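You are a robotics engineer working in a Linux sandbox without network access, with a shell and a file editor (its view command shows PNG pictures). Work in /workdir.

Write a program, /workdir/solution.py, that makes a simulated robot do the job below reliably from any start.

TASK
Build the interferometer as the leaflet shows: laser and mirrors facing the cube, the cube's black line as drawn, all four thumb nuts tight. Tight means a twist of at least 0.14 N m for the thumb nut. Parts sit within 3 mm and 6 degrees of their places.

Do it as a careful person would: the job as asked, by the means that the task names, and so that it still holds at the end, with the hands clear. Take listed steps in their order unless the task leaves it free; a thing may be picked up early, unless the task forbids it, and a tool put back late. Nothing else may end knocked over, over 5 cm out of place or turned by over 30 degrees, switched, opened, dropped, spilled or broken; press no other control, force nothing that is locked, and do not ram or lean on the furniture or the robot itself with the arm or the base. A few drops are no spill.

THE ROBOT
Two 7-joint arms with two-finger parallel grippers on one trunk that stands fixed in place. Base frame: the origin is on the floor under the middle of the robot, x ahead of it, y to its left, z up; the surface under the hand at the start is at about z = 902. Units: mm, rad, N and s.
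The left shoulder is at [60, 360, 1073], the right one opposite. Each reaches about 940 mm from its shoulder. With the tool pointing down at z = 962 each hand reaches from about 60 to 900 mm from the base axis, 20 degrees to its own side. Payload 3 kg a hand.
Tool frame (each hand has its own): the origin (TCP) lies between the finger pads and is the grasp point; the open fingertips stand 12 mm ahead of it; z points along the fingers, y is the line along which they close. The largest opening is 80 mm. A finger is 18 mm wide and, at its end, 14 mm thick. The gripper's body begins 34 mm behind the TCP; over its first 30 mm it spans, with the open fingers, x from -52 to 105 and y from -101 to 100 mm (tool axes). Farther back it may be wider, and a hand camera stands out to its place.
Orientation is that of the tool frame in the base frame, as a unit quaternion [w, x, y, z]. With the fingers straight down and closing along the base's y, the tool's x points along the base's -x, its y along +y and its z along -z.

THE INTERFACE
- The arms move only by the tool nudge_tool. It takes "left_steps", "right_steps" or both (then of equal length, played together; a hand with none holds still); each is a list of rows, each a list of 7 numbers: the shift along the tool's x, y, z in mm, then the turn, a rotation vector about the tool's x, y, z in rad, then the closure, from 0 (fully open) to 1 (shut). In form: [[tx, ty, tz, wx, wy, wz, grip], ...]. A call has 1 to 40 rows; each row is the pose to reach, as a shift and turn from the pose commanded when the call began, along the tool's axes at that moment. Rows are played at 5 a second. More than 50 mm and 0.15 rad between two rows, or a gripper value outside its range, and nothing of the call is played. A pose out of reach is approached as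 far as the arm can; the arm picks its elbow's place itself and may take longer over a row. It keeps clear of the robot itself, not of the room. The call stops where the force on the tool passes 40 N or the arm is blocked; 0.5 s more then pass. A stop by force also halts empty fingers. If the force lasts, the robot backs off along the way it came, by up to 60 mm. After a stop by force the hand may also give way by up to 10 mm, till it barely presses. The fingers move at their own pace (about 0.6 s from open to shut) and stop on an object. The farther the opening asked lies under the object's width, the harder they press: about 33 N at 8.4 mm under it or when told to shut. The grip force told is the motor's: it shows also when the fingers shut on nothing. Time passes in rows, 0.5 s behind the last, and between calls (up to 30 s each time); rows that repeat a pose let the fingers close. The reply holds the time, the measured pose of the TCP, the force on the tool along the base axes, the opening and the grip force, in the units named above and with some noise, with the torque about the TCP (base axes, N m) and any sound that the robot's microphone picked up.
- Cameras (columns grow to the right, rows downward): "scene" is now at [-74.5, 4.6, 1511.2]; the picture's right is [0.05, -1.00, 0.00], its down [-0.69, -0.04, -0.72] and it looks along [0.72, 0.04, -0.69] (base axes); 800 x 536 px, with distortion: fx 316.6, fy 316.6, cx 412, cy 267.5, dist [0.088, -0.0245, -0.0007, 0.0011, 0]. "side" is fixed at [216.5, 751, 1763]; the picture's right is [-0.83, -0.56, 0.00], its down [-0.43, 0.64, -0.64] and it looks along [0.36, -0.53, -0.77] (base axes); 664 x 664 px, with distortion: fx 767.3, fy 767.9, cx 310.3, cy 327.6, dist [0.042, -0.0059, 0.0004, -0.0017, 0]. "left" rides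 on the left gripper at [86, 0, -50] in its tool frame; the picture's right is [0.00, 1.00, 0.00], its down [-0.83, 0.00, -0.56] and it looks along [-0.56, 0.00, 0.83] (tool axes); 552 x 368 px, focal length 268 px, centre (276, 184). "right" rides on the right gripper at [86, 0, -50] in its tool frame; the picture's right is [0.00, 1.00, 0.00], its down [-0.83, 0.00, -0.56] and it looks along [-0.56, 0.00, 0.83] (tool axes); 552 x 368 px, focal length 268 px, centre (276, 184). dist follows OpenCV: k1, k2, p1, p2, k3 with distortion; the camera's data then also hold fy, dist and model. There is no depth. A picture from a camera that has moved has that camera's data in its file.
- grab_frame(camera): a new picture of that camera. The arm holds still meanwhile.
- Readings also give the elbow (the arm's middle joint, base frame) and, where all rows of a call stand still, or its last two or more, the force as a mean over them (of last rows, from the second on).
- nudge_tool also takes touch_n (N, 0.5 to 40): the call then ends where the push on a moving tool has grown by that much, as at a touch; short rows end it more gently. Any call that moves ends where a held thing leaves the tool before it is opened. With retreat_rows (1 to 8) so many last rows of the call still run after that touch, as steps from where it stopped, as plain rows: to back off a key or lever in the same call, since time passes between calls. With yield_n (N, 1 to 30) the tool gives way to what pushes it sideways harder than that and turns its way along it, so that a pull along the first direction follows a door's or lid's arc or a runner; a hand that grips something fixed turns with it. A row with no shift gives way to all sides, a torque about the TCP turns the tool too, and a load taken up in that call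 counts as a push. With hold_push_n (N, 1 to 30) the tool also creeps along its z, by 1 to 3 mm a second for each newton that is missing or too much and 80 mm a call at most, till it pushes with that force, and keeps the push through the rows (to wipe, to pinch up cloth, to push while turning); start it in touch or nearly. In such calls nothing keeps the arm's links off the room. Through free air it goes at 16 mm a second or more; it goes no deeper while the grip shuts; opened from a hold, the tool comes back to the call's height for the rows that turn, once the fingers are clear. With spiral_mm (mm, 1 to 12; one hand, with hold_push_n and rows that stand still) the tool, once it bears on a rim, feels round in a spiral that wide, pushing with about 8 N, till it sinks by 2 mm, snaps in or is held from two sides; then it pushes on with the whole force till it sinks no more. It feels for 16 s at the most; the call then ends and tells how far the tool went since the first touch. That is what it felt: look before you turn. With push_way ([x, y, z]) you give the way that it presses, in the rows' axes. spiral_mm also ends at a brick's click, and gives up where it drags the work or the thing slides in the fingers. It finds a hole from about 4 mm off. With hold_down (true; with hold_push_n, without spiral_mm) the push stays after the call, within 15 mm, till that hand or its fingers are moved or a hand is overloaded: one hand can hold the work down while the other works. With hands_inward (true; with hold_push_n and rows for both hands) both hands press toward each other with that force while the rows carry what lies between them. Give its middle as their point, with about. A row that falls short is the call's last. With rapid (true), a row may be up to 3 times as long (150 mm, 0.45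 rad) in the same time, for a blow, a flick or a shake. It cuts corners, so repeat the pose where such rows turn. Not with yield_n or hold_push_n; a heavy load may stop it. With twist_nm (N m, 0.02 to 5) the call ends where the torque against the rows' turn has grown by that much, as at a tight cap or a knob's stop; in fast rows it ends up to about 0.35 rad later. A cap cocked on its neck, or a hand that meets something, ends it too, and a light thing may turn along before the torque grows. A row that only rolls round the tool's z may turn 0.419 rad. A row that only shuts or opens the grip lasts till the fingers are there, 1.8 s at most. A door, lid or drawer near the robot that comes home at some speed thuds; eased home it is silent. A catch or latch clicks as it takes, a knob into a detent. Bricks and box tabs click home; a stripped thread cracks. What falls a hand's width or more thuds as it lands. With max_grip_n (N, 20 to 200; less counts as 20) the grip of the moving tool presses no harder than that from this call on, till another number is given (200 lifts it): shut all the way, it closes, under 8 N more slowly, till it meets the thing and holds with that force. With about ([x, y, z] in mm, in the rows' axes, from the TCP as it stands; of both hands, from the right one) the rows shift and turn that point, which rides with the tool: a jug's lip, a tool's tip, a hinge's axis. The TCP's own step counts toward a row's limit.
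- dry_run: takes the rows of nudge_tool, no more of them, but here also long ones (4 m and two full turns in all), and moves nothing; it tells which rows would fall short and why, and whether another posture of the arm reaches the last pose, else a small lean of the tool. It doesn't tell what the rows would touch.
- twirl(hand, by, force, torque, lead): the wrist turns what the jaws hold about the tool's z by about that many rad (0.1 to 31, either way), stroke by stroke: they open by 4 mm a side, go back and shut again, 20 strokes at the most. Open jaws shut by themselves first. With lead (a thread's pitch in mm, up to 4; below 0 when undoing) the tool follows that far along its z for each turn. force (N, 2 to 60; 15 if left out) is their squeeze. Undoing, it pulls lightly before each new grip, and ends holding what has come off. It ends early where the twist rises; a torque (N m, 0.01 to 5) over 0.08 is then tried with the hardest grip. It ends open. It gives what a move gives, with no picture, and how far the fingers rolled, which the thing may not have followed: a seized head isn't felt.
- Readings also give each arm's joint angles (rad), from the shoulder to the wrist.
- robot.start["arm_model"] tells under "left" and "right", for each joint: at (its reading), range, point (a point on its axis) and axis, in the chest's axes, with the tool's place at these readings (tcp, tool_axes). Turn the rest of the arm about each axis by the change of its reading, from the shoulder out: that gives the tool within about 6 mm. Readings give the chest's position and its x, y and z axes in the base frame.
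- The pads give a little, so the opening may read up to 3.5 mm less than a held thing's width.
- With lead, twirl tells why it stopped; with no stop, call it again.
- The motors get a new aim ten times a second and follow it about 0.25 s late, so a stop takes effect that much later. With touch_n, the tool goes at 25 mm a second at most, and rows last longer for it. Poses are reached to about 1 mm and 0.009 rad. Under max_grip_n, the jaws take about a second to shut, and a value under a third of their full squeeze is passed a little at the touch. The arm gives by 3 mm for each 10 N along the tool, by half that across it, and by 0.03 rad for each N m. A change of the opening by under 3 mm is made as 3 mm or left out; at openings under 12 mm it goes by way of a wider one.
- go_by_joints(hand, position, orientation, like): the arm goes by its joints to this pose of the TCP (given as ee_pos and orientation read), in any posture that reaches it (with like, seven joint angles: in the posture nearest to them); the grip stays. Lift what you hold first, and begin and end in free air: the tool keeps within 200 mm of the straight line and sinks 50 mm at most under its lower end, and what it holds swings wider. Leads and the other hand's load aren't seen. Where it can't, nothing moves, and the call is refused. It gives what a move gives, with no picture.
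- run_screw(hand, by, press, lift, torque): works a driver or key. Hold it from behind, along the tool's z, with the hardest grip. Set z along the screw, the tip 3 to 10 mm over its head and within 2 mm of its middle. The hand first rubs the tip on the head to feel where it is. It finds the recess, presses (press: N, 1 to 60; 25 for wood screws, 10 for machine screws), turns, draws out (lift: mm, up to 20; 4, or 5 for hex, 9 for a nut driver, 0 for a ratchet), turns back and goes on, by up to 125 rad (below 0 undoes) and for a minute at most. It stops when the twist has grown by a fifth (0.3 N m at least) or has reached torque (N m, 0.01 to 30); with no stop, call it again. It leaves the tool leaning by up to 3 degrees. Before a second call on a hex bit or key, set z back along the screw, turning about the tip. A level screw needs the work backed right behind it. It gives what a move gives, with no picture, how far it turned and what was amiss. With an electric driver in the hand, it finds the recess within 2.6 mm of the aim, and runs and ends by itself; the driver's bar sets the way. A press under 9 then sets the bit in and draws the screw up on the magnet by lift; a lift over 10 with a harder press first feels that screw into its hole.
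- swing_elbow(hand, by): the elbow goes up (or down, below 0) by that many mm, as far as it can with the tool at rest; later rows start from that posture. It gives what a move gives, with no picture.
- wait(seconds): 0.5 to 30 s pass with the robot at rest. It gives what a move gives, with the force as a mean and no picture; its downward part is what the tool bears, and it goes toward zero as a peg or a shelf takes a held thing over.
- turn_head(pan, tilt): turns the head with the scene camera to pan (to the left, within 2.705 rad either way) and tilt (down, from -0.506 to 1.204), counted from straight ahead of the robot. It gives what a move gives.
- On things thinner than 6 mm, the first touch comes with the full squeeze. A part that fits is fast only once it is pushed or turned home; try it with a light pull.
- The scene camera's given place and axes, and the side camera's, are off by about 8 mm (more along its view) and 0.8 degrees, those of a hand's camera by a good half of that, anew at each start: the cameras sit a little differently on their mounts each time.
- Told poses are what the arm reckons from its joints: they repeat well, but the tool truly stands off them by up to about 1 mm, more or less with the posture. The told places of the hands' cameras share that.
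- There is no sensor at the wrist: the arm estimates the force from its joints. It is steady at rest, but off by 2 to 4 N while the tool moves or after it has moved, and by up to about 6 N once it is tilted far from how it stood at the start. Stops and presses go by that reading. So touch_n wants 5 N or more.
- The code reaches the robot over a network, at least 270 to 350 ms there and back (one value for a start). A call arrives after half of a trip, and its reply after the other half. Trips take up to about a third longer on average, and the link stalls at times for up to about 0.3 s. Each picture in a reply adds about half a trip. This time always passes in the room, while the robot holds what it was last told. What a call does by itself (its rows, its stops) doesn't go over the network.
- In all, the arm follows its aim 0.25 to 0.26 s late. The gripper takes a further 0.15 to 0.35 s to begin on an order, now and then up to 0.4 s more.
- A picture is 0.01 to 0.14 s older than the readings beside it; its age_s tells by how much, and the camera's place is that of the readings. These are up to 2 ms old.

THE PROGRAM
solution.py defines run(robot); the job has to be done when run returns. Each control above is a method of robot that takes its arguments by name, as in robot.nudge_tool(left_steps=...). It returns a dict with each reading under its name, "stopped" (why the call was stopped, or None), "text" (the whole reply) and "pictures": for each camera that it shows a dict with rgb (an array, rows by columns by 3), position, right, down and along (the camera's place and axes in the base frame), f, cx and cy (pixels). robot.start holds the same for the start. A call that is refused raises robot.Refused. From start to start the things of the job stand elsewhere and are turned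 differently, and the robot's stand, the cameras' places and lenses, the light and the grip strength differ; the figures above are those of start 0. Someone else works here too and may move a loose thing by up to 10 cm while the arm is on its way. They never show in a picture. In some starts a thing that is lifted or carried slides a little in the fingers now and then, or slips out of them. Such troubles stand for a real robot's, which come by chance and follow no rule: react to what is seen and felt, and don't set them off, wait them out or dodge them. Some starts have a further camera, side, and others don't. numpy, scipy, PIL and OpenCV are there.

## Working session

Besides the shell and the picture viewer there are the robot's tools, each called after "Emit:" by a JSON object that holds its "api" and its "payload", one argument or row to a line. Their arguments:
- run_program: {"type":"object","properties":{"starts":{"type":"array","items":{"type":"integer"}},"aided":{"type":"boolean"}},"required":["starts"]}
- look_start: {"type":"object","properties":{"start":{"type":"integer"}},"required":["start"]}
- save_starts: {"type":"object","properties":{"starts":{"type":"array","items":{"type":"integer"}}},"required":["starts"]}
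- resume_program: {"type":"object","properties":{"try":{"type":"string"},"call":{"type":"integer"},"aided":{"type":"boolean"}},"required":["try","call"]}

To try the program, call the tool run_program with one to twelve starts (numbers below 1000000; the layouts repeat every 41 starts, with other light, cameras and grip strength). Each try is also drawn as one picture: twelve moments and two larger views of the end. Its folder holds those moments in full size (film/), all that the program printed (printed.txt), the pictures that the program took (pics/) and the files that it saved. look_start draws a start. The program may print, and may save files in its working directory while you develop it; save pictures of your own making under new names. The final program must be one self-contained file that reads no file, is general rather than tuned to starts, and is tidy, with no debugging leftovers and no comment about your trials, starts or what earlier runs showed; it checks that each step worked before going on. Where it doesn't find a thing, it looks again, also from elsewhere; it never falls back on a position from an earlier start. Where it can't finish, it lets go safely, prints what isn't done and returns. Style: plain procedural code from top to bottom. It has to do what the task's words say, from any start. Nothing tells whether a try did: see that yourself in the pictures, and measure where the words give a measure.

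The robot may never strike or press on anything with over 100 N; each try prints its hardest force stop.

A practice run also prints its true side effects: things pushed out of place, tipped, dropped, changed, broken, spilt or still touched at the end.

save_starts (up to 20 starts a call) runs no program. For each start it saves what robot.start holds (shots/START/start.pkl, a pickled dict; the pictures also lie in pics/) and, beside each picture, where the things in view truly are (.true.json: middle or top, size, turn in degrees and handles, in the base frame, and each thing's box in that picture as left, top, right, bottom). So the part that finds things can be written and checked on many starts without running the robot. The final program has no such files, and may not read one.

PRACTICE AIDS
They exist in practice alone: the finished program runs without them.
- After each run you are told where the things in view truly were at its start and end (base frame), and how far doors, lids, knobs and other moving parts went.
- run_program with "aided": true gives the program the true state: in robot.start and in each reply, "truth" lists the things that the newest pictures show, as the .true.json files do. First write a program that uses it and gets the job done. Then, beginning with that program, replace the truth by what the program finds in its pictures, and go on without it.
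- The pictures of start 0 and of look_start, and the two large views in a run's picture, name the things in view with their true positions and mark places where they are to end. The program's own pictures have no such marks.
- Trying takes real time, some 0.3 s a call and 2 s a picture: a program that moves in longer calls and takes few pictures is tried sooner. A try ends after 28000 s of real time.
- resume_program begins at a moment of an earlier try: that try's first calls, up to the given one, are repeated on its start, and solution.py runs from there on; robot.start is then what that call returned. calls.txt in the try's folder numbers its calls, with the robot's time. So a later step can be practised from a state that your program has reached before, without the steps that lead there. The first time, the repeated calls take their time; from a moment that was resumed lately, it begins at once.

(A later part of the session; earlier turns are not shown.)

Emit:
{"api": "run_program", "payload": {
  "starts": [176,177,178,179,180,181,182,183,184,185,186,187]
}}

```text
start 176: the program ran to its end; ended at 2376 s after 875 calls; force stops 0; side effects: none; picture: runs/050_start176/film.png
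truly, at the start (base frame, mm): cell mount middle [545.0, -374.0, 924.0], turned -31.0 degrees; cell mount middle [421.0, -533.0, 924.0], turned 162.0 degrees; mirror cell middle [647.0, -448.0, 933.0], turned -95.0 degrees; mirror cell middle [643.0, -503.0, 933.0], turned -95.0 degrees; lens cell middle [652.0, -393.0, 933.0], turned -95.0 degrees; lens holder middle [610.0, 160.0, 924.0], turned -105.0 degrees; prism table middle [336.0, 41.0, 916.0], turned 128.0 degrees; splitter cube middle [699.0, 213.0, 915.0], turned -44.0 degrees; viewing screen middle [365.0, 182.0, 934.0], turned 102.0 degrees; laser riser middle [811.0, 367.0, 915.0], turned -110.0 degrees; laser head middle [625.0, 257.0, 916.0], turned -72.0 degrees; clamp bridge middle [917.0, 204.0, 918.0], turned 63.0 degrees; thumb nut middle [416.0, -106.0, 910.0], turned -56.0 degrees; thumb nut middle [379.0, -325.0, 910.0], turned -128.0 degrees; thumb nut middle [624.0, -310.0, 912.0], turned -18.0 degrees; thumb nut middle [545.0, -448.0, 912.0], turned 108.0 degrees
truly, at the end (base frame, mm): cell mount middle [689.0, -136.0, 934.0], turned 0.0 degrees; cell mount middle [585.0, -240.0, 934.0], turned -90.0 degrees; mirror cell middle [584.0, -212.0, 959.0], turned -90.0 degrees; mirror cell middle [661.0, -137.0, 959.0], turned 1.0 degrees; lens cell middle [585.0, -71.0, 959.0], turned -90.0 degrees; lens holder middle [585.0, -72.0, 934.0], turned -90.0 degrees; prism table middle [585.0, -137.0, 928.0], turned 90.0 degrees; splitter cube middle [584.0, -137.0, 952.0], turned -90.0 degrees; viewing screen middle [512.0, -137.0, 946.0], turned 90.0 degrees; laser riser middle [585.0, 10.0, 927.0], turned -90.0 degrees; laser head middle [584.0, 6.0, 952.0], turned -90.0 degrees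; clamp bridge middle [585.0, 10.0, 956.0], turned -90.0 degrees; thumb nut middle [712.0, -137.0, 932.0], turned -141.0 degrees; thumb nut middle [561.0, 10.0, 985.0], turned -131.0 degrees; thumb nut middle [608.0, 10.0, 985.0], turned -65.0 degrees; thumb nut middle [585.0, -264.0, 932.0], turned 122.0 degrees
Trouble: the lens holder is not where it should be.
The interferometer is built.

start 177: the program ran to its end; ended at 2473 s after 893 calls; force stops 0; side effects: none; picture: runs/050_start177/film.png
truly, at the start (base frame, mm): cell mount middle [391.0, 172.0, 922.0], turned 121.0 degrees; cell mount middle [839.0, -340.0, 922.0], turned -24.0 degrees; mirror cell middle [680.0, -223.0, 933.0], turned -71.0 degrees; mirror cell middle [697.0, -275.0, 933.0], turned -71.0 degrees; lens cell middle [662.0, -171.0, 933.0], turned -71.0 degrees; lens holder middle [663.0, 373.0, 924.0], turned -16.0 degrees; prism table middle [523.0, 415.0, 918.0], turned 88.0 degrees; splitter cube middle [509.0, 284.0, 915.0], turned 12.0 degrees; viewing screen middle [608.0, 340.0, 936.0], turned -77.0 degrees; laser riser middle [624.0, 471.0, 917.0], turned 128.0 degrees; laser head middle [829.0, 465.0, 914.0], turned 59.0 degrees; clamp bridge middle [489.0, 517.0, 920.0], turned -95.0 degrees; thumb nut middle [532.0, -157.0, 912.0], turned -110.0 degrees; thumb nut middle [611.0, -372.0, 910.0], turned -8.0 degrees; thumb nut middle [365.0, -9.0, 910.0], turned -79.0 degrees; thumb nut middle [346.0, -237.0, 910.0], turned 99.0 degrees
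truly, at the end (base frame, mm): cell mount middle [688.0, 62.0, 934.0], turned 1.0 degrees; cell mount middle [585.0, -41.0, 934.0], turned -90.0 degrees; mirror cell middle [584.0, -12.0, 959.0], turned -90.0 degrees; mirror cell middle [660.0, 62.0, 959.0], turned 1.0 degrees; lens cell middle [585.0, 127.0, 959.0], turned -90.0 degrees; lens holder middle [585.0, 127.0, 934.0], turned -90.0 degrees; prism table middle [585.0, 63.0, 928.0], turned 90.0 degrees; splitter cube middle [585.0, 63.0, 952.0], turned -90.0 degrees; viewing screen middle [512.0, 63.0, 946.0], turned -90.0 degrees; laser riser middle [585.0, 210.0, 927.0], turned 90.0 degrees; laser head middle [585.0, 206.0, 952.0], turned -89.0 degrees; clamp bridge middle [586.0, 210.0, 956.0], turned -90.0 degrees; thumb nut middle [585.0, -64.0, 932.0], turned -120.0 degrees; thumb nut middle [609.0, 210.0, 985.0], turned -26.0 degrees; thumb nut middle [712.0, 63.0, 932.0], turned -31.0 degrees; thumb nut middle [562.0, 210.0, 985.0], turned -75.0 degrees
Trouble: the thumb nut is not where it should be.
The interferometer is built.

start 178: the program ran to its end; ended at 2509 s after 877 calls; force stops 0; side effects: none; picture: runs/050_start178/film.png
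truly, at the start (base frame, mm): cell mount middle [636.0, -353.0, 924.0], turned 174.0 degrees; cell mount middle [494.0, -412.0, 922.0], turned 138.0 degrees; mirror cell middle [808.0, -366.0, 933.0], turned -89.0 degrees; mirror cell middle [809.0, -421.0, 933.0], turned -89.0 degrees; lens cell middle [806.0, -311.0, 933.0], turned -89.0 degrees; lens holder middle [512.0, -181.0, 922.0], turned -52.0 degrees; prism table middle [435.0, 136.0, 916.0], turned -42.0 degrees; splitter cube middle [557.0, 396.0, 914.0], turned 165.0 degrees; viewing screen middle [612.0, 190.0, 936.0], turned 51.0 degrees; laser riser middle [715.0, 276.0, 917.0], turned -66.0 degrees; laser head middle [745.0, 429.0, 914.0], turned -89.0 degrees; clamp bridge middle [814.0, 250.0, 920.0], turned 71.0 degrees; thumb nut middle [706.0, -300.0, 912.0], turned 112.0 degrees; thumb nut middle [722.0, -488.0, 912.0], turned 98.0 degrees; thumb nut middle [919.0, -307.0, 910.0], turned -163.0 degrees; thumb nut middle [690.0, -439.0, 912.0], turned -18.0 degrees
truly, at the end (base frame, mm): cell mount middle [685.0, -191.0, 934.0], turned -90.0 degrees; cell mount middle [788.0, -87.0, 934.0], turned 0.0 degrees; mirror cell middle [685.0, -162.0, 959.0], turned -90.0 degrees; mirror cell middle [759.0, -87.0, 959.0], turned -1.0 degrees; lens cell middle [684.0, -22.0, 959.0], turned -90.0 degrees; lens holder middle [685.0, -22.0, 934.0], turned -90.0 degrees; prism table middle [685.0, -87.0, 928.0], turned -90.0 degrees; splitter cube middle [685.0, -88.0, 952.0], turned 90.0 degrees; viewing screen middle [612.0, -87.0, 946.0], turned 90.0 degrees; laser riser middle [686.0, 60.0, 927.0], turned -90.0 degrees; laser head middle [686.0, 56.0, 952.0], turned -90.0 degrees; clamp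 bridge middle [685.0, 60.0, 956.0], turned 89.0 degrees; thumb nut middle [708.0, 60.0, 985.0], turned 81.0 degrees; thumb nut middle [685.0, -214.0, 932.0], turned 102.0 degrees; thumb nut middle [662.0, 60.0, 985.0], turned 118.0 degrees; thumb nut middle [812.0, -87.0, 932.0], turned -37.0 degrees
Trouble: the right hand did not arrive (None).
Trouble: the mirror cell slipped out of the fingers.
The interferometer is built.

start 179: the program ran to its end; ended at 2240 s after 808 calls; force stops 0; side effects: none; picture: runs/050_start179/film.png
truly, at the start (base frame, mm): cell mount middle [883.0, -341.0, 922.0], turned 61.0 degrees; cell mount middle [548.0, -352.0, 924.0], turned 61.0 degrees; mirror cell middle [661.0, -333.0, 933.0], turned -91.0 degrees; mirror cell middle [659.0, -388.0, 933.0], turned -91.0 degrees; lens cell middle [662.0, -278.0, 933.0], turned -91.0 degrees; lens holder middle [435.0, -48.0, 922.0], turned 170.0 degrees; prism table middle [362.0, 207.0, 916.0], turned -128.0 degrees; splitter cube middle [640.0, 492.0, 913.0], turned 130.0 degrees; viewing screen middle [510.0, 215.0, 936.0], turned -168.0 degrees; laser riser middle [670.0, 309.0, 917.0], turned -63.0 degrees; laser head middle [627.0, 189.0, 916.0], turned -150.0 degrees; clamp bridge middle [576.0, 293.0, 920.0], turned -92.0 degrees; thumb nut middle [449.0, 73.0, 910.0], turned -64.0 degrees; thumb nut middle [375.0, -78.0, 910.0], turned 56.0 degrees; thumb nut middle [341.0, -224.0, 910.0], turned 152.0 degrees; thumb nut middle [795.0, -265.0, 910.0], turned 145.0 degrees
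truly, at the end (base frame, mm): cell mount middle [585.0, -140.0, 934.0], turned -90.0 degrees; cell mount middle [688.0, -37.0, 934.0], turned 0.0 degrees; mirror cell middle [585.0, -112.0, 959.0], turned -89.0 degrees; mirror cell middle [660.0, -37.0, 959.0], turned 0.0 degrees; lens cell middle [585.0, 28.0, 959.0], turned -90.0 degrees; lens holder middle [585.0, 28.0, 934.0], turned 90.0 degrees; prism table middle [585.0, -38.0, 928.0], turned 90.0 degrees; splitter cube middle [585.0, -38.0, 952.0], turned 91.0 degrees; viewing screen middle [512.0, -37.0, 946.0], turned 90.0 degrees; laser riser middle [585.0, 110.0, 927.0], turned -90.0 degrees; laser head middle [584.0, 106.0, 952.0], turned -90.0 degrees; clamp bridge middle [585.0, 110.0, 956.0], turned -91.0 degrees; thumb nut middle [585.0, -164.0, 932.0], turned -155.0 degrees; thumb nut middle [712.0, -37.0, 932.0], turned 18.0 degrees; thumb nut middle [609.0, 110.0, 985.0], turned -159.0 degrees; thumb nut middle [562.0, 110.0, 985.0], turned 135.0 degrees
The interferometer is built.

start 180: the program ran to its end; ended at 2346 s after 831 calls; force stops 0; side effects: none; picture: runs/050_start180/film.png
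truly, at the start (base frame, mm): cell mount middle [425.0, -236.0, 922.0], turned -100.0 degrees; cell mount middle [593.0, -407.0, 924.0], turned 55.0 degrees; mirror cell middle [774.0, -386.0, 933.0], turned -82.0 degrees; mirror cell middle [782.0, -441.0, 933.0], turned -82.0 degrees; lens cell middle [766.0, -332.0, 933.0], turned -82.0 degrees; lens holder middle [940.0, 394.0, 922.0], turned 40.0 degrees; prism table middle [914.0, 299.0, 916.0], turned 19.0 degrees; splitter cube middle [606.0, 160.0, 915.0], turned 12.0 degrees; viewing screen middle [669.0, 318.0, 936.0], turned 48.0 degrees; laser riser middle [816.0, 278.0, 917.0], turned -105.0 degrees; laser head middle [691.0, 221.0, 916.0], turned -77.0 degrees; clamp bridge middle [501.0, 250.0, 918.0], turned -18.0 degrees; thumb nut middle [605.0, -282.0, 912.0], turned 145.0 degrees; thumb nut middle [502.0, -143.0, 910.0], turned 65.0 degrees; thumb nut middle [490.0, -225.0, 910.0], turned 117.0 degrees; thumb nut middle [441.0, -462.0, 910.0], turned 64.0 degrees
truly, at the end (base frame, mm): cell mount middle [684.0, -190.0, 934.0], turned -91.0 degrees; cell mount middle [788.0, -87.0, 934.0], turned 0.0 degrees; mirror cell middle [685.0, -162.0, 959.0], turned -91.0 degrees; mirror cell middle [759.0, -87.0, 959.0], turned 0.0 degrees; lens cell middle [685.0, -22.0, 959.0], turned -90.0 degrees; lens holder middle [685.0, -22.0, 934.0], turned 90.0 degrees; prism table middle [685.0, -87.0, 928.0], turned 90.0 degrees; splitter cube middle [685.0, -87.0, 952.0], turned -90.0 degrees; viewing screen middle [612.0, -87.0, 946.0], turned 90.0 degrees; laser riser middle [685.0, 60.0, 927.0], turned 90.0 degrees; laser head middle [685.0, 55.0, 952.0], turned -90.0 degrees; clamp bridge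 middle [686.0, 59.0, 956.0], turned -90.0 degrees; thumb nut middle [812.0, -87.0, 932.0], turned 98.0 degrees; thumb nut middle [709.0, 60.0, 985.0], turned 37.0 degrees; thumb nut middle [685.0, -214.0, 932.0], turned 78.0 degrees; thumb nut middle [662.0, 60.0, 985.0], turned 67.0 degrees
Trouble: the laser riser slipped out of the fingers.
The interferometer is built.

start 181: the program ran to its end; ended at 3413 s after 1133 calls; force stops 0; side effects: none; picture: runs/050_start181/film.png
truly, at the start (base frame, mm): cell mount middle [417.0, -45.0, 922.0], turned 5.0 degrees; cell mount middle [391.0, -296.0, 922.0], turned 84.0 degrees; mirror cell middle [639.0, -251.0, 933.0], turned -104.0 degrees; mirror cell middle [626.0, -305.0, 933.0], turned -104.0 degrees; lens cell middle [653.0, -198.0, 933.0], turned -104.0 degrees; lens holder middle [393.0, 128.0, 922.0], turned -86.0 degrees; prism table middle [454.0, 402.0, 918.0], turned -99.0 degrees; splitter cube middle [612.0, 323.0, 915.0], turned 178.0 degrees; viewing screen middle [575.0, 551.0, 936.0], turned -120.0 degrees; laser riser middle [757.0, 429.0, 917.0], turned -136.0 degrees; laser head middle [555.0, 413.0, 916.0], turned 41.0 degrees; clamp bridge middle [474.0, 475.0, 920.0], turned 26.0 degrees; thumb nut middle [419.0, 174.0, 910.0], turned -178.0 degrees; thumb nut middle [666.0, -99.0, 910.0], turned -8.0 degrees; thumb nut middle [800.0, -350.0, 910.0], turned -147.0 degrees; thumb nut middle [509.0, -203.0, 912.0], turned -86.0 degrees
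truly, at the end (base frame, mm): cell mount middle [689.0, 63.0, 934.0], turned 0.0 degrees; cell mount middle [585.0, -40.0, 934.0], turned -90.0 degrees; mirror cell middle [586.0, -12.0, 959.0], turned -90.0 degrees; mirror cell middle [660.0, 63.0, 959.0], turned 0.0 degrees; lens cell middle [585.0, 128.0, 959.0], turned -90.0 degrees; lens holder middle [585.0, 128.0, 934.0], turned -90.0 degrees; prism table middle [585.0, 63.0, 928.0], turned 90.0 degrees; splitter cube middle [585.0, 62.0, 952.0], turned -90.0 degrees; viewing screen middle [512.0, 63.0, 946.0], turned 90.0 degrees; laser riser middle [585.0, 211.0, 927.0], turned -90.0 degrees; laser head middle [585.0, 207.0, 952.0], turned -90.0 degrees; clamp bridge middle [585.0, 210.0, 956.0], turned -91.0 degrees; thumb nut middle [712.0, 63.0, 932.0], turned -131.0 degrees; thumb nut middle [609.0, 210.0, 985.0], turned -12.0 degrees; thumb nut middle [585.0, -64.0, 932.0], turned -155.0 degrees; thumb nut middle [562.0, 210.0, 985.0], turned -150.0 degrees
Trouble: the nut is not tight yet.
Trouble: the laser riser slipped out of the fingers.
Trouble: the laser riser slipped out of the fingers.
Trouble: the laser riser is not where it should be.
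Trouble: the laser riser is not where it should be.
Trouble: the laser riser is not where it should be.
Trouble: the lens holder is not where it should be.
The interferometer is built.

start 182: the program ran to its end; ended at 2324 s after 823 calls; force stops 0; side effects: none; picture: runs/050_start182/film.png
truly, at the start (base frame, mm): cell mount middle [732.0, -406.0, 924.0], turned 70.0 degrees; cell mount middle [471.0, -213.0, 922.0], turned 167.0 degrees; mirror cell middle [810.0, -337.0, 933.0], turned -90.0 degrees; mirror cell middle [810.0, -392.0, 933.0], turned -90.0 degrees; lens cell middle [810.0, -282.0, 933.0], turned -90.0 degrees; lens holder middle [625.0, 501.0, 922.0], turned 56.0 degrees; prism table middle [517.0, 346.0, 916.0], turned 133.0 degrees; splitter cube middle [727.0, 239.0, 915.0], turned -149.0 degrees; viewing screen middle [469.0, 124.0, 934.0], turned 153.0 degrees; laser riser middle [654.0, 321.0, 917.0], turned -88.0 degrees; laser head middle [950.0, 319.0, 914.0], turned 152.0 degrees; clamp bridge middle [857.0, 270.0, 920.0], turned -115.0 degrees; thumb nut middle [636.0, -249.0, 912.0], turned 48.0 degrees; thumb nut middle [718.0, -256.0, 912.0], turned 132.0 degrees; thumb nut middle [609.0, -412.0, 912.0], turned 71.0 degrees; thumb nut middle [660.0, -367.0, 912.0], turned -84.0 degrees
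truly, at the end (base frame, mm): cell mount middle [788.0, -37.0, 934.0], turned 0.0 degrees; cell mount middle [686.0, -141.0, 934.0], turned -90.0 degrees; mirror cell middle [685.0, -112.0, 959.0], turned -90.0 degrees; mirror cell middle [760.0, -36.0, 959.0], turned 0.0 degrees; lens cell middle [685.0, 29.0, 959.0], turned -90.0 degrees; lens holder middle [685.0, 28.0, 934.0], turned -90.0 degrees; prism table middle [685.0, -37.0, 928.0], turned 90.0 degrees; splitter cube middle [685.0, -38.0, 952.0], turned -89.0 degrees; viewing screen middle [612.0, -37.0, 946.0], turned 90.0 degrees; laser riser middle [684.0, 111.0, 927.0], turned -90.0 degrees; laser head middle [684.0, 106.0, 952.0], turned -90.0 degrees; clamp bridge middle [684.0, 110.0, 956.0], turned 90.0 degrees; thumb nut middle [812.0, -37.0, 932.0], turned -35.0 degrees; thumb nut middle [708.0, 110.0, 985.0], turned 114.0 degrees; thumb nut middle [685.0, -164.0, 932.0], turned 59.0 degrees; thumb nut middle [661.0, 110.0, 985.0], turned -98.0 degrees
The interferometer is built.

start 183: the program ran to its end; ended at 2387 s after 847 calls; force stops 0; side effects: none; picture: runs/050_start183/film.png
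truly, at the start (base frame, mm): cell mount middle [397.0, 34.0, 922.0], turned -40.0 degrees; cell mount middle [593.0, -227.0, 924.0], turned 63.0 degrees; mirror cell middle [692.0, -265.0, 933.0], turned -91.0 degrees; mirror cell middle [691.0, -320.0, 933.0], turned -91.0 degrees; lens cell middle [693.0, -210.0, 933.0], turned -91.0 degrees; lens holder middle [805.0, 355.0, 922.0], turned -28.0 degrees; prism table middle [597.0, 383.0, 918.0], turned 37.0 degrees; splitter cube middle [897.0, 448.0, 913.0], turned -144.0 degrees; viewing screen middle [367.0, 416.0, 934.0], turned -165.0 degrees; laser riser middle [565.0, 507.0, 917.0], turned -168.0 degrees; laser head middle [661.0, 469.0, 916.0], turned 40.0 degrees; clamp bridge middle [518.0, 393.0, 920.0], turned 101.0 degrees; thumb nut middle [357.0, -289.0, 910.0], turned 10.0 degrees; thumb nut middle [524.0, -197.0, 912.0], turned -21.0 degrees; thumb nut middle [440.0, -52.0, 910.0], turned 65.0 degrees; thumb nut middle [617.0, -132.0, 912.0], turned 21.0 degrees
truly, at the end (base frame, mm): cell mount middle [689.0, 62.0, 934.0], turned 0.0 degrees; cell mount middle [585.0, -40.0, 934.0], turned -90.0 degrees; mirror cell middle [585.0, -12.0, 959.0], turned -90.0 degrees; mirror cell middle [660.0, 62.0, 959.0], turned 0.0 degrees; lens cell middle [585.0, 128.0, 959.0], turned -90.0 degrees; lens holder middle [585.0, 128.0, 934.0], turned -90.0 degrees; prism table middle [585.0, 63.0, 928.0], turned 90.0 degrees; splitter cube middle [585.0, 63.0, 952.0], turned -90.0 degrees; viewing screen middle [512.0, 63.0, 946.0], turned 90.0 degrees; laser riser middle [585.0, 210.0, 927.0], turned -90.0 degrees; laser head middle [585.0, 206.0, 952.0], turned -90.0 degrees; clamp bridge middle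 [585.0, 210.0, 956.0], turned 90.0 degrees; thumb nut middle [562.0, 210.0, 985.0], turned -152.0 degrees; thumb nut middle [585.0, -64.0, 932.0], turned -34.0 degrees; thumb nut middle [609.0, 210.0, 985.0], turned 16.0 degrees; thumb nut middle [712.0, 63.0, 932.0], turned 81.0 degrees
Trouble: the prism table is not where it should be.
The interferometer is built.

start 184: the program ran to its end; ended at 2258 s after 783 calls; force stops 0; side effects: none; picture: runs/050_start184/film.png
truly, at the start (base frame, mm): cell mount middle [648.0, -283.0, 924.0], turned 124.0 degrees; cell mount middle [405.0, -134.0, 922.0], turned 75.0 degrees; mirror cell middle [739.0, -364.0, 933.0], turned -91.0 degrees; mirror cell middle [738.0, -419.0, 933.0], turned -91.0 degrees; lens cell middle [740.0, -309.0, 933.0], turned -91.0 degrees; lens holder middle [738.0, 278.0, 924.0], turned 123.0 degrees; prism table middle [482.0, 263.0, 916.0], turned 0.0 degrees; splitter cube middle [423.0, 74.0, 913.0], turned -103.0 degrees; viewing screen middle [378.0, 334.0, 934.0], turned -172.0 degrees; laser riser middle [685.0, 378.0, 917.0], turned -34.0 degrees; laser head middle [603.0, 263.0, 916.0], turned 2.0 degrees; clamp bridge middle [849.0, 303.0, 918.0], turned 102.0 degrees; thumb nut middle [720.0, -200.0, 910.0], turned 127.0 degrees; thumb nut middle [401.0, -427.0, 910.0], turned 126.0 degrees; thumb nut middle [480.0, -360.0, 910.0], turned 138.0 degrees; thumb nut middle [616.0, -200.0, 911.0], turned -42.0 degrees
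truly, at the end (base frame, mm): cell mount middle [635.0, -140.0, 934.0], turned -89.0 degrees; cell mount middle [738.0, -38.0, 934.0], turned -1.0 degrees; mirror cell middle [634.0, -112.0, 959.0], turned -90.0 degrees; mirror cell middle [710.0, -38.0, 959.0], turned 0.0 degrees; lens cell middle [634.0, 28.0, 959.0], turned -91.0 degrees; lens holder middle [635.0, 28.0, 934.0], turned 89.0 degrees; prism table middle [635.0, -38.0, 928.0], turned -90.0 degrees; splitter cube middle [635.0, -38.0, 952.0], turned -90.0 degrees; viewing screen middle [562.0, -38.0, 946.0], turned 90.0 degrees; laser riser middle [635.0, 110.0, 927.0], turned -90.0 degrees; laser head middle [636.0, 106.0, 952.0], turned -90.0 degrees; clamp bridge middle [636.0, 110.0, 956.0], turned 90.0 degrees; thumb nut middle [612.0, 110.0, 985.0], turned 63.0 degrees; thumb nut middle [635.0, -164.0, 932.0], turned 142.0 degrees; thumb nut middle [762.0, -37.0, 932.0], turned 92.0 degrees; thumb nut middle [659.0, 110.0, 985.0], turned -89.0 degrees
The interferometer is built.

start 185: the program ran to its end; ended at 2364 s after 845 calls; force stops 0; side effects: none; picture: runs/050_start185/film.png
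truly, at the start (base frame, mm): cell mount middle [537.0, -218.0, 924.0], turned 166.0 degrees; cell mount middle [409.0, -65.0, 922.0], turned -28.0 degrees; mirror cell middle [696.0, -214.0, 933.0], turned -97.0 degrees; mirror cell middle [689.0, -269.0, 933.0], turned -97.0 degrees; lens cell middle [703.0, -159.0, 933.0], turned -97.0 degrees; lens holder middle [402.0, 232.0, 922.0], turned -151.0 degrees; prism table middle [514.0, 357.0, 918.0], turned 80.0 degrees; splitter cube middle [704.0, 396.0, 915.0], turned 112.0 degrees; viewing screen middle [475.0, 294.0, 936.0], turned -176.0 degrees; laser riser middle [855.0, 413.0, 915.0], turned -78.0 degrees; laser head middle [610.0, 344.0, 916.0], turned 22.0 degrees; clamp bridge middle [598.0, 545.0, 920.0], turned -40.0 degrees; thumb nut middle [372.0, -291.0, 910.0], turned 55.0 degrees; thumb nut middle [793.0, -385.0, 910.0], turned 164.0 degrees; thumb nut middle [700.0, -408.0, 910.0], turned -176.0 degrees; thumb nut middle [636.0, -383.0, 910.0], turned -29.0 degrees
truly, at the end (base frame, mm): cell mount middle [585.0, -41.0, 934.0], turned -90.0 degrees; cell mount middle [689.0, 63.0, 934.0], turned 0.0 degrees; mirror cell middle [585.0, -12.0, 959.0], turned -90.0 degrees; mirror cell middle [660.0, 62.0, 959.0], turned 0.0 degrees; lens cell middle [586.0, 128.0, 959.0], turned -90.0 degrees; lens holder middle [585.0, 128.0, 934.0], turned -90.0 degrees; prism table middle [585.0, 63.0, 928.0], turned -90.0 degrees; splitter cube middle [586.0, 62.0, 952.0], turned 90.0 degrees; viewing screen middle [512.0, 63.0, 946.0], turned 90.0 degrees; laser riser middle [585.0, 209.0, 927.0], turned 90.0 degrees; laser head middle [586.0, 205.0, 952.0], turned -90.0 degrees; clamp bridge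 middle [585.0, 209.0, 956.0], turned -90.0 degrees; thumb nut middle [561.0, 210.0, 985.0], turned -123.0 degrees; thumb nut middle [585.0, -64.0, 932.0], turned 148.0 degrees; thumb nut middle [609.0, 210.0, 985.0], turned 117.0 degrees; thumb nut middle [712.0, 63.0, 932.0], turned -92.0 degrees
Trouble: the cell mount is not where it should be.
The interferometer is built.

start 186: the program ran to its end; ended at 2624 s after 931 calls; force stops 0; side effects: none; picture: runs/050_start186/film.png
truly, at the start (base frame, mm): cell mount middle [463.0, -350.0, 922.0], turned -98.0 degrees; cell mount middle [606.0, -310.0, 924.0], turned 93.0 degrees; mirror cell middle [749.0, -254.0, 933.0], turned -90.0 degrees; mirror cell middle [749.0, -309.0, 933.0], turned -90.0 degrees; lens cell middle [749.0, -199.0, 933.0], turned -90.0 degrees; lens holder middle [460.0, 53.0, 922.0], turned 120.0 degrees; prism table middle [867.0, 360.0, 916.0], turned 103.0 degrees; splitter cube middle [486.0, 141.0, 913.0], turned -141.0 degrees; viewing screen middle [802.0, 425.0, 936.0], turned -20.0 degrees; laser riser middle [441.0, 445.0, 915.0], turned 172.0 degrees; laser head middle [704.0, 307.0, 916.0], turned -48.0 degrees; clamp bridge middle [668.0, 543.0, 918.0], turned 179.0 degrees; thumb nut middle [719.0, -456.0, 910.0], turned 165.0 degrees; thumb nut middle [452.0, -161.0, 910.0], turned -151.0 degrees; thumb nut middle [782.0, -380.0, 912.0], turned 42.0 degrees; thumb nut middle [593.0, -190.0, 912.0], turned 45.0 degrees
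truly, at the end (base frame, mm): cell mount middle [634.0, -90.0, 934.0], turned -90.0 degrees; cell mount middle [738.0, 13.0, 934.0], turned 0.0 degrees; mirror cell middle [635.0, -61.0, 959.0], turned -91.0 degrees; mirror cell middle [710.0, 14.0, 959.0], turned 0.0 degrees; lens cell middle [635.0, 78.0, 959.0], turned -91.0 degrees; lens holder middle [635.0, 78.0, 934.0], turned 89.0 degrees; prism table middle [635.0, 13.0, 928.0], turned -90.0 degrees; splitter cube middle [635.0, 14.0, 952.0], turned -90.0 degrees; viewing screen middle [562.0, 13.0, 946.0], turned -90.0 degrees; laser riser middle [636.0, 160.0, 927.0], turned 90.0 degrees; laser head middle [635.0, 156.0, 952.0], turned -90.0 degrees; clamp bridge middle [635.0, 161.0, 956.0], turned 90.0 degrees; thumb nut middle [611.0, 160.0, 985.0], turned 120.0 degrees; thumb nut middle [635.0, -114.0, 932.0], turned 178.0 degrees; thumb nut middle [658.0, 160.0, 985.0], turned 12.0 degrees; thumb nut middle [762.0, 13.0, 932.0], turned 65.0 degrees
Trouble: the thumb nut is not where it should be.
Trouble: the thumb nut slipped out of the fingers.
Trouble: the thumb nut slipped out of the fingers.
Trouble: the mirror cell slipped out of the fingers.
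Trouble: the prism table slipped out of the fingers.
The interferometer is built.

start 187: the program ran to its end; ended at 2361 s after 791 calls; force stops 0; side effects: none; picture: runs/050_start187/film.png
truly, at the start (base frame, mm): cell mount middle [567.0, -331.0, 924.0], turned 71.0 degrees; cell mount middle [395.0, -219.0, 922.0], turned 56.0 degrees; mirror cell middle [664.0, -289.0, 933.0], turned -88.0 degrees; mirror cell middle [667.0, -344.0, 933.0], turned -88.0 degrees; lens cell middle [662.0, -234.0, 933.0], turned -88.0 degrees; lens holder middle [698.0, 331.0, 924.0], turned -120.0 degrees; prism table middle [552.0, 496.0, 918.0], turned 118.0 degrees; splitter cube middle [701.0, 452.0, 915.0], turned -93.0 degrees; viewing screen middle [633.0, 252.0, 936.0], turned 159.0 degrees; laser riser middle [480.0, 368.0, 917.0], turned -48.0 degrees; laser head middle [953.0, 409.0, 914.0], turned 59.0 degrees; clamp bridge middle [781.0, 359.0, 920.0], turned -104.0 degrees; thumb nut middle [430.0, 45.0, 910.0], turned -137.0 degrees; thumb nut middle [683.0, -456.0, 910.0], turned -108.0 degrees; thumb nut middle [498.0, -105.0, 910.0], turned -111.0 degrees; thumb nut middle [745.0, -338.0, 912.0], turned -57.0 degrees
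truly, at the end (base frame, mm): cell mount middle [738.0, 12.0, 934.0], turned 0.0 degrees; cell mount middle [635.0, -90.0, 934.0], turned -90.0 degrees; mirror cell middle [635.0, -62.0, 959.0], turned -90.0 degrees; mirror cell middle [710.0, 12.0, 959.0], turned 0.0 degrees; lens cell middle [635.0, 78.0, 959.0], turned -91.0 degrees; lens holder middle [635.0, 78.0, 934.0], turned -90.0 degrees; prism table middle [635.0, 12.0, 928.0], turned -90.0 degrees; splitter cube middle [635.0, 12.0, 952.0], turned -90.0 degrees; viewing screen middle [562.0, 13.0, 946.0], turned 90.0 degrees; laser riser middle [635.0, 160.0, 927.0], turned -90.0 degrees; laser head middle [636.0, 157.0, 952.0], turned -90.0 degrees; clamp bridge middle [635.0, 160.0, 956.0], turned -91.0 degrees; thumb nut middle [762.0, 13.0, 932.0], turned -108.0 degrees; thumb nut middle [635.0, -114.0, 932.0], turned -142.0 degrees; thumb nut middle [659.0, 160.0, 985.0], turned -174.0 degrees; thumb nut middle [612.0, 160.0, 985.0], turned -42.0 degrees
The interferometer is built.
```

```bash
cd /workdir; cp /tmp/solution_049.py solution.py; uptime; grep -B22 -A6 "did not arrive" runs/050_start178/log.txt | cut -c1-200; echo ------; grep -B14 -A16 "not tight yet" runs/050_start181/log.txt | cut -c1-200; for d in runs/050_start1*; do echo $d $(stat -c %y $d/printed.txt | cut -c12-19); done
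```

```text
 03:59:43 up 21:55,  0 users,  load average: 0.52, 0.34, 0.63
  held 47.9 0.81 209.0 [ 0.1  0.1 -0.   0.  -0.4  0. ]
  held 47.9 0.78 209.0 [ 0.   0.  -0.1 -0.  -0.1 -0. ]
  target 17 0.94 406.0 [1.04 0.15 0.37] [0. 0. 0. 0. 0. 0.]
   lower stopped in row 10 (right hand): the force on the tool changed by as much as was asked; the commanded pose now lies on the row's line, as far along as the tool got 24.59 [0.9, 0.2, -2.0]
  SPIRAL 21.59 stopped in row 2 (right hand): it sank and bears again, or is held from two sides; the commanded pose is now the measured one [-2.11  0.56 18.49] [ 0.5 -0.8  6.4 -0.2 -6.2 -0.6]
   lower stopped in row 5 (right hand): the force on the tool changed by as much as was asked; the commanded pose now lies on the row's line, as far along as the tool got 6.19 [1.1, -0.8, 0.8]
  gap 3.19 [1.1, -0.8, 0.8]
  held 47.9 0.27 209.0 [-0.  -0.1 -0.1 -0.1  0.1  0. ]
  held 47.9 0.25 207.0 [ 0.  -0.  -1.2  0.1 -1.3 -0.1]
  held 47.9 0.73 188.0 [-1.3  0.   0.6 -0.2 20.6  0.5]
  held 47.9 0.76 187.0 [-1.5  0.1  0.4 -0.2 20.3  0.5]
  held 47.9 0.65 189.0 [-0.9  0.1  0.7 -0.3 21.1  0.3]
  held 47.9 0.69 189.0 [-1.   0.1  0.7 -0.2 20.9  0.5]
  held 47.9 0.58 181.0 [-5.   0.1  2.1 -0.1 20.8  0.5]
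  held 47.9 0.41 208.0 [ 1.1  0.  -3.1  0.   9.7  0.4]
  SLID 18 0.76 [-1.5  0.1  0.4 -0.2 20.3  0.5]
  held 47.9 0.71 187.0 [ 0.1 -0.   0.2  0.   0.3  0. ]
  target 19 0.92 547.0 [ 0.54 -0.06  0.05] [0. 0. 0. 0. 0. 0.]
   lower stopped in row 22 (right hand): the force on the tool changed by as much as was asked; the commanded pose now lies on the row's line, as far along as the tool got 21.37 [-0.6, -1.0, 1.6]
  SPIRAL 18.37 stopped in row 2 (right hand): it sank and bears again, or is held from two sides; the commanded pose is now the measured one [ 1.23  0.78 11.2 ] [-0.2 -0.6 11.3  0.2 -8.1 -0. ]
   lower stopped in row 5 (right hand): the force on the tool changed by as much as was asked; the commanded pose now lies on the row's line, as far along as the tool got 10.17 [1.3, -0.1, 0.8]
  gap 7.17 [1.3, -0.1, 0.8]
TROUBLE (0,): the right hand did not arrive (None) 84 [-178.   507.1  320.3] [73.4 -1.1 66.8]
   lower stopped in row 20 (right hand): the force on the tool changed by as much as was asked; the commanded pose now lies on the row's line, as far along as the tool got 3.76 [0.9, -0.4, -1.0]
  fit 20 0.79 312.0 [ 0.6 -0.1 -0.4 -0.2  0.3 -0.1]
  fit 20 0.49 351.0 [-3.2  0.3 -0.6  0.7  8.  -0.6]
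  fit 20 0.46 336.0 [ 0.7  0.2  0.3  0.3 -0.6  0.1]
  fit 20 0.35 354.0 [ 0.7 -0.1  0.3 -1.6 -1.2  0.9]
  fit 20 0.32 354.0 [ 1.  -0.2  0.4  0.1 -1.  -0.6]
------
  target 27 0.9 206.0 [ 1.   -0.63 -0.78] [ 0.  0.  0.  0. -0. -0.]
   lower stopped in row 12 (left hand): the force on the tool changed by as much as was asked; the commanded pose now lies on the row's line, as far along as the tool got 8.9 [-1.4, -1.3, 0.5]
  gap 5.9 [-1.4, -1.3, 0.5]
  fit 28 0.78 123.0 [-1.3 -0.   0.6  0.5 -1.1  0.2]
  fit 28 0.51 123.0 [-1.7  0.6  0.3  3.1 -3.  -0. ]
  fit 28 0.54 123.0 [ 0.8 -0.1  0.   1.1 -2.9 -0. ]
  fit 28 0.46 126.0 [-2.1 -1.3  0.5 -2.4  2.  -0. ]
  fit 28 0.34 127.0 [-0.4  0.3 -0.5 -1.3  3.9  0.1]
  fit 28 0.33 125.0 [ 1.  -0.  -0.5  2.3 -1.1  0. ]
  strokes right 1.6 0.05
  target 29 1.0 128.0 [-1.6  -0.39 -1.48] [ 0.  0.  0.  0. -0. -0.]
  twirl the twist at the wrist rose to the torque asked for 33.0 [-0.3 -0.8 -0.1  0.  -0.   0.4] 
  twirl the twist at the wrist rose to the torque asked for 33.0 [ 2.3 -0.8  1.2  0.1  0.1  2.5] 
  fit 30 0.76 120.0 [ 0.1  0.1  2.  -1.5  0.8  0.1]
TROUBLE (2,): the nut is not tight yet 215 [-79.2 365.4 320.2] [124.5  -1.3  89.7]
  strokes right 1.6 0.05
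  target 31 1.0 134.0 [-0.22 -0.49 -0.13] [ 0.  0.  0.  0. -0. -0.]
  twirl the twist at the wrist rose to the torque asked for 33.7 [ 0.1  0.4 -0.2  0.1 -0.1 10. ] 
  twirl the twist at the wrist rose to the torque asked for 34.0 [-0.   0.2  0.2 -0.1  0.2  1.1] 
  fit 32 0.84 109.0 [-0.   0.  -0.9 -0.3 -0.6 -0. ]
3 thumb nut right True 0.57 22.0 [-3.  0. 18.] tilts [0. 0.]  
  fit 33 0.85 120.0 [-0.6 -0.1 -0.3  0.1 -0.9 -2.4]
  fit 34 0.78 246.0 [ 0.1 -0.3  0.3 -0.3 -0.6  2.6]
  held 21.1 0.64 99.0 [-0.5  0.2  0.   0.  -0.3 -0. ]
  held 20.8 0.71 95.0 [-0.2  0.   0.2 -0.   0.1 -0. ]
  held 20.8 0.74 95.0 [-0.1  0.1  0.1 -0.  -0.2 -0. ]
  target 36 0.99 245.0 [-0.41  0.71  0.09] [ 0.  0.  0.  0.  0. -0.]
   lower stopped in row 14 (right hand): the force on the tool changed by as much as was asked; the commanded pose now lies on the row's line, as far along as the tool got 8.34 [-0.4, -0.3, 1.0]
  gap 5.34 [-0.4, -0.3, 1.0]
  fit 37 0.75 123.0 [-0.7 -0.2 -0.5  0.   1.3 -0. ]
  fit 37 0.64 124.0 [-3.5 -0.1 -0.9  0.7  2.  -0. ]
runs/050_start176 03:13:00
runs/050_start177 03:13:07
runs/050_start178 03:14:04
runs/050_start179 03:10:11
runs/050_start180 03:12:47
runs/050_start181 03:57:29
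runs/050_start182 03:11:04
runs/050_start183 03:12:27
runs/050_start184 03:11:18
runs/050_start185 03:12:46
runs/050_start186 03:14:46
runs/050_start187 03:12:49
```

```bash
cd /workdir && cmp solution.py runs/049_start71/solution.py && echo identical && python -m py_compile solution.py && echo compiles && wc -l solution.py && grep -nE "open\(|pickle|imwrite|imread|truth|DEV|np\.save|np\.load" solution.py; ls runs | tail -25; sed -n 1,40p solution.py
```

```text
identical
compiles
2094 solution.py
047_start38
048_start31
049_start71
049_start72
049_start73
049_start74
049_start75
049_start76
049_start77
049_start78
049_start79
049_start80
049_start81
050_start176
050_start177
050_start178
050_start179
050_start180
050_start181
050_start182
050_start183
050_start184
050_start185
050_start186
050_start187
"""Build a Michelson interferometer on its base plate with two arms and their hand cameras.

Every part has a small solid model. Fitting the models' edges to pictures calibrates the cameras, finds the parts,
measures how a part sits in the fingers and checks each finished step. Units: mm, rad, N.
"""
import itertools

import cv2
import numpy as np
from scipy.spatial import ConvexHull
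from scipy.spatial.transform import Rotation

inv = np.linalg.inv
norm = np.linalg.norm
EYE = np.eye(3)
UP = EYE[2]
HANDS = ('left', 'right')
world = {}


# Frames

def frame(rotation=EYE, origin=(0, 0, 0)):
    """A pose as a 4 x 4 matrix."""
    out = np.eye(4)
    out[:3, :3] = rotation
    out[:3, 3] = origin
    return out


def turn(vector):
    return cv2.Rodrigues(np.array(vector, float))[0]


def upright(x, y, z, yaw=0.):
    return frame(turn([0, 0, yaw]), (x, y, z))


def raised(pose, height):
    return upright(0, 0, height) @ pose
```

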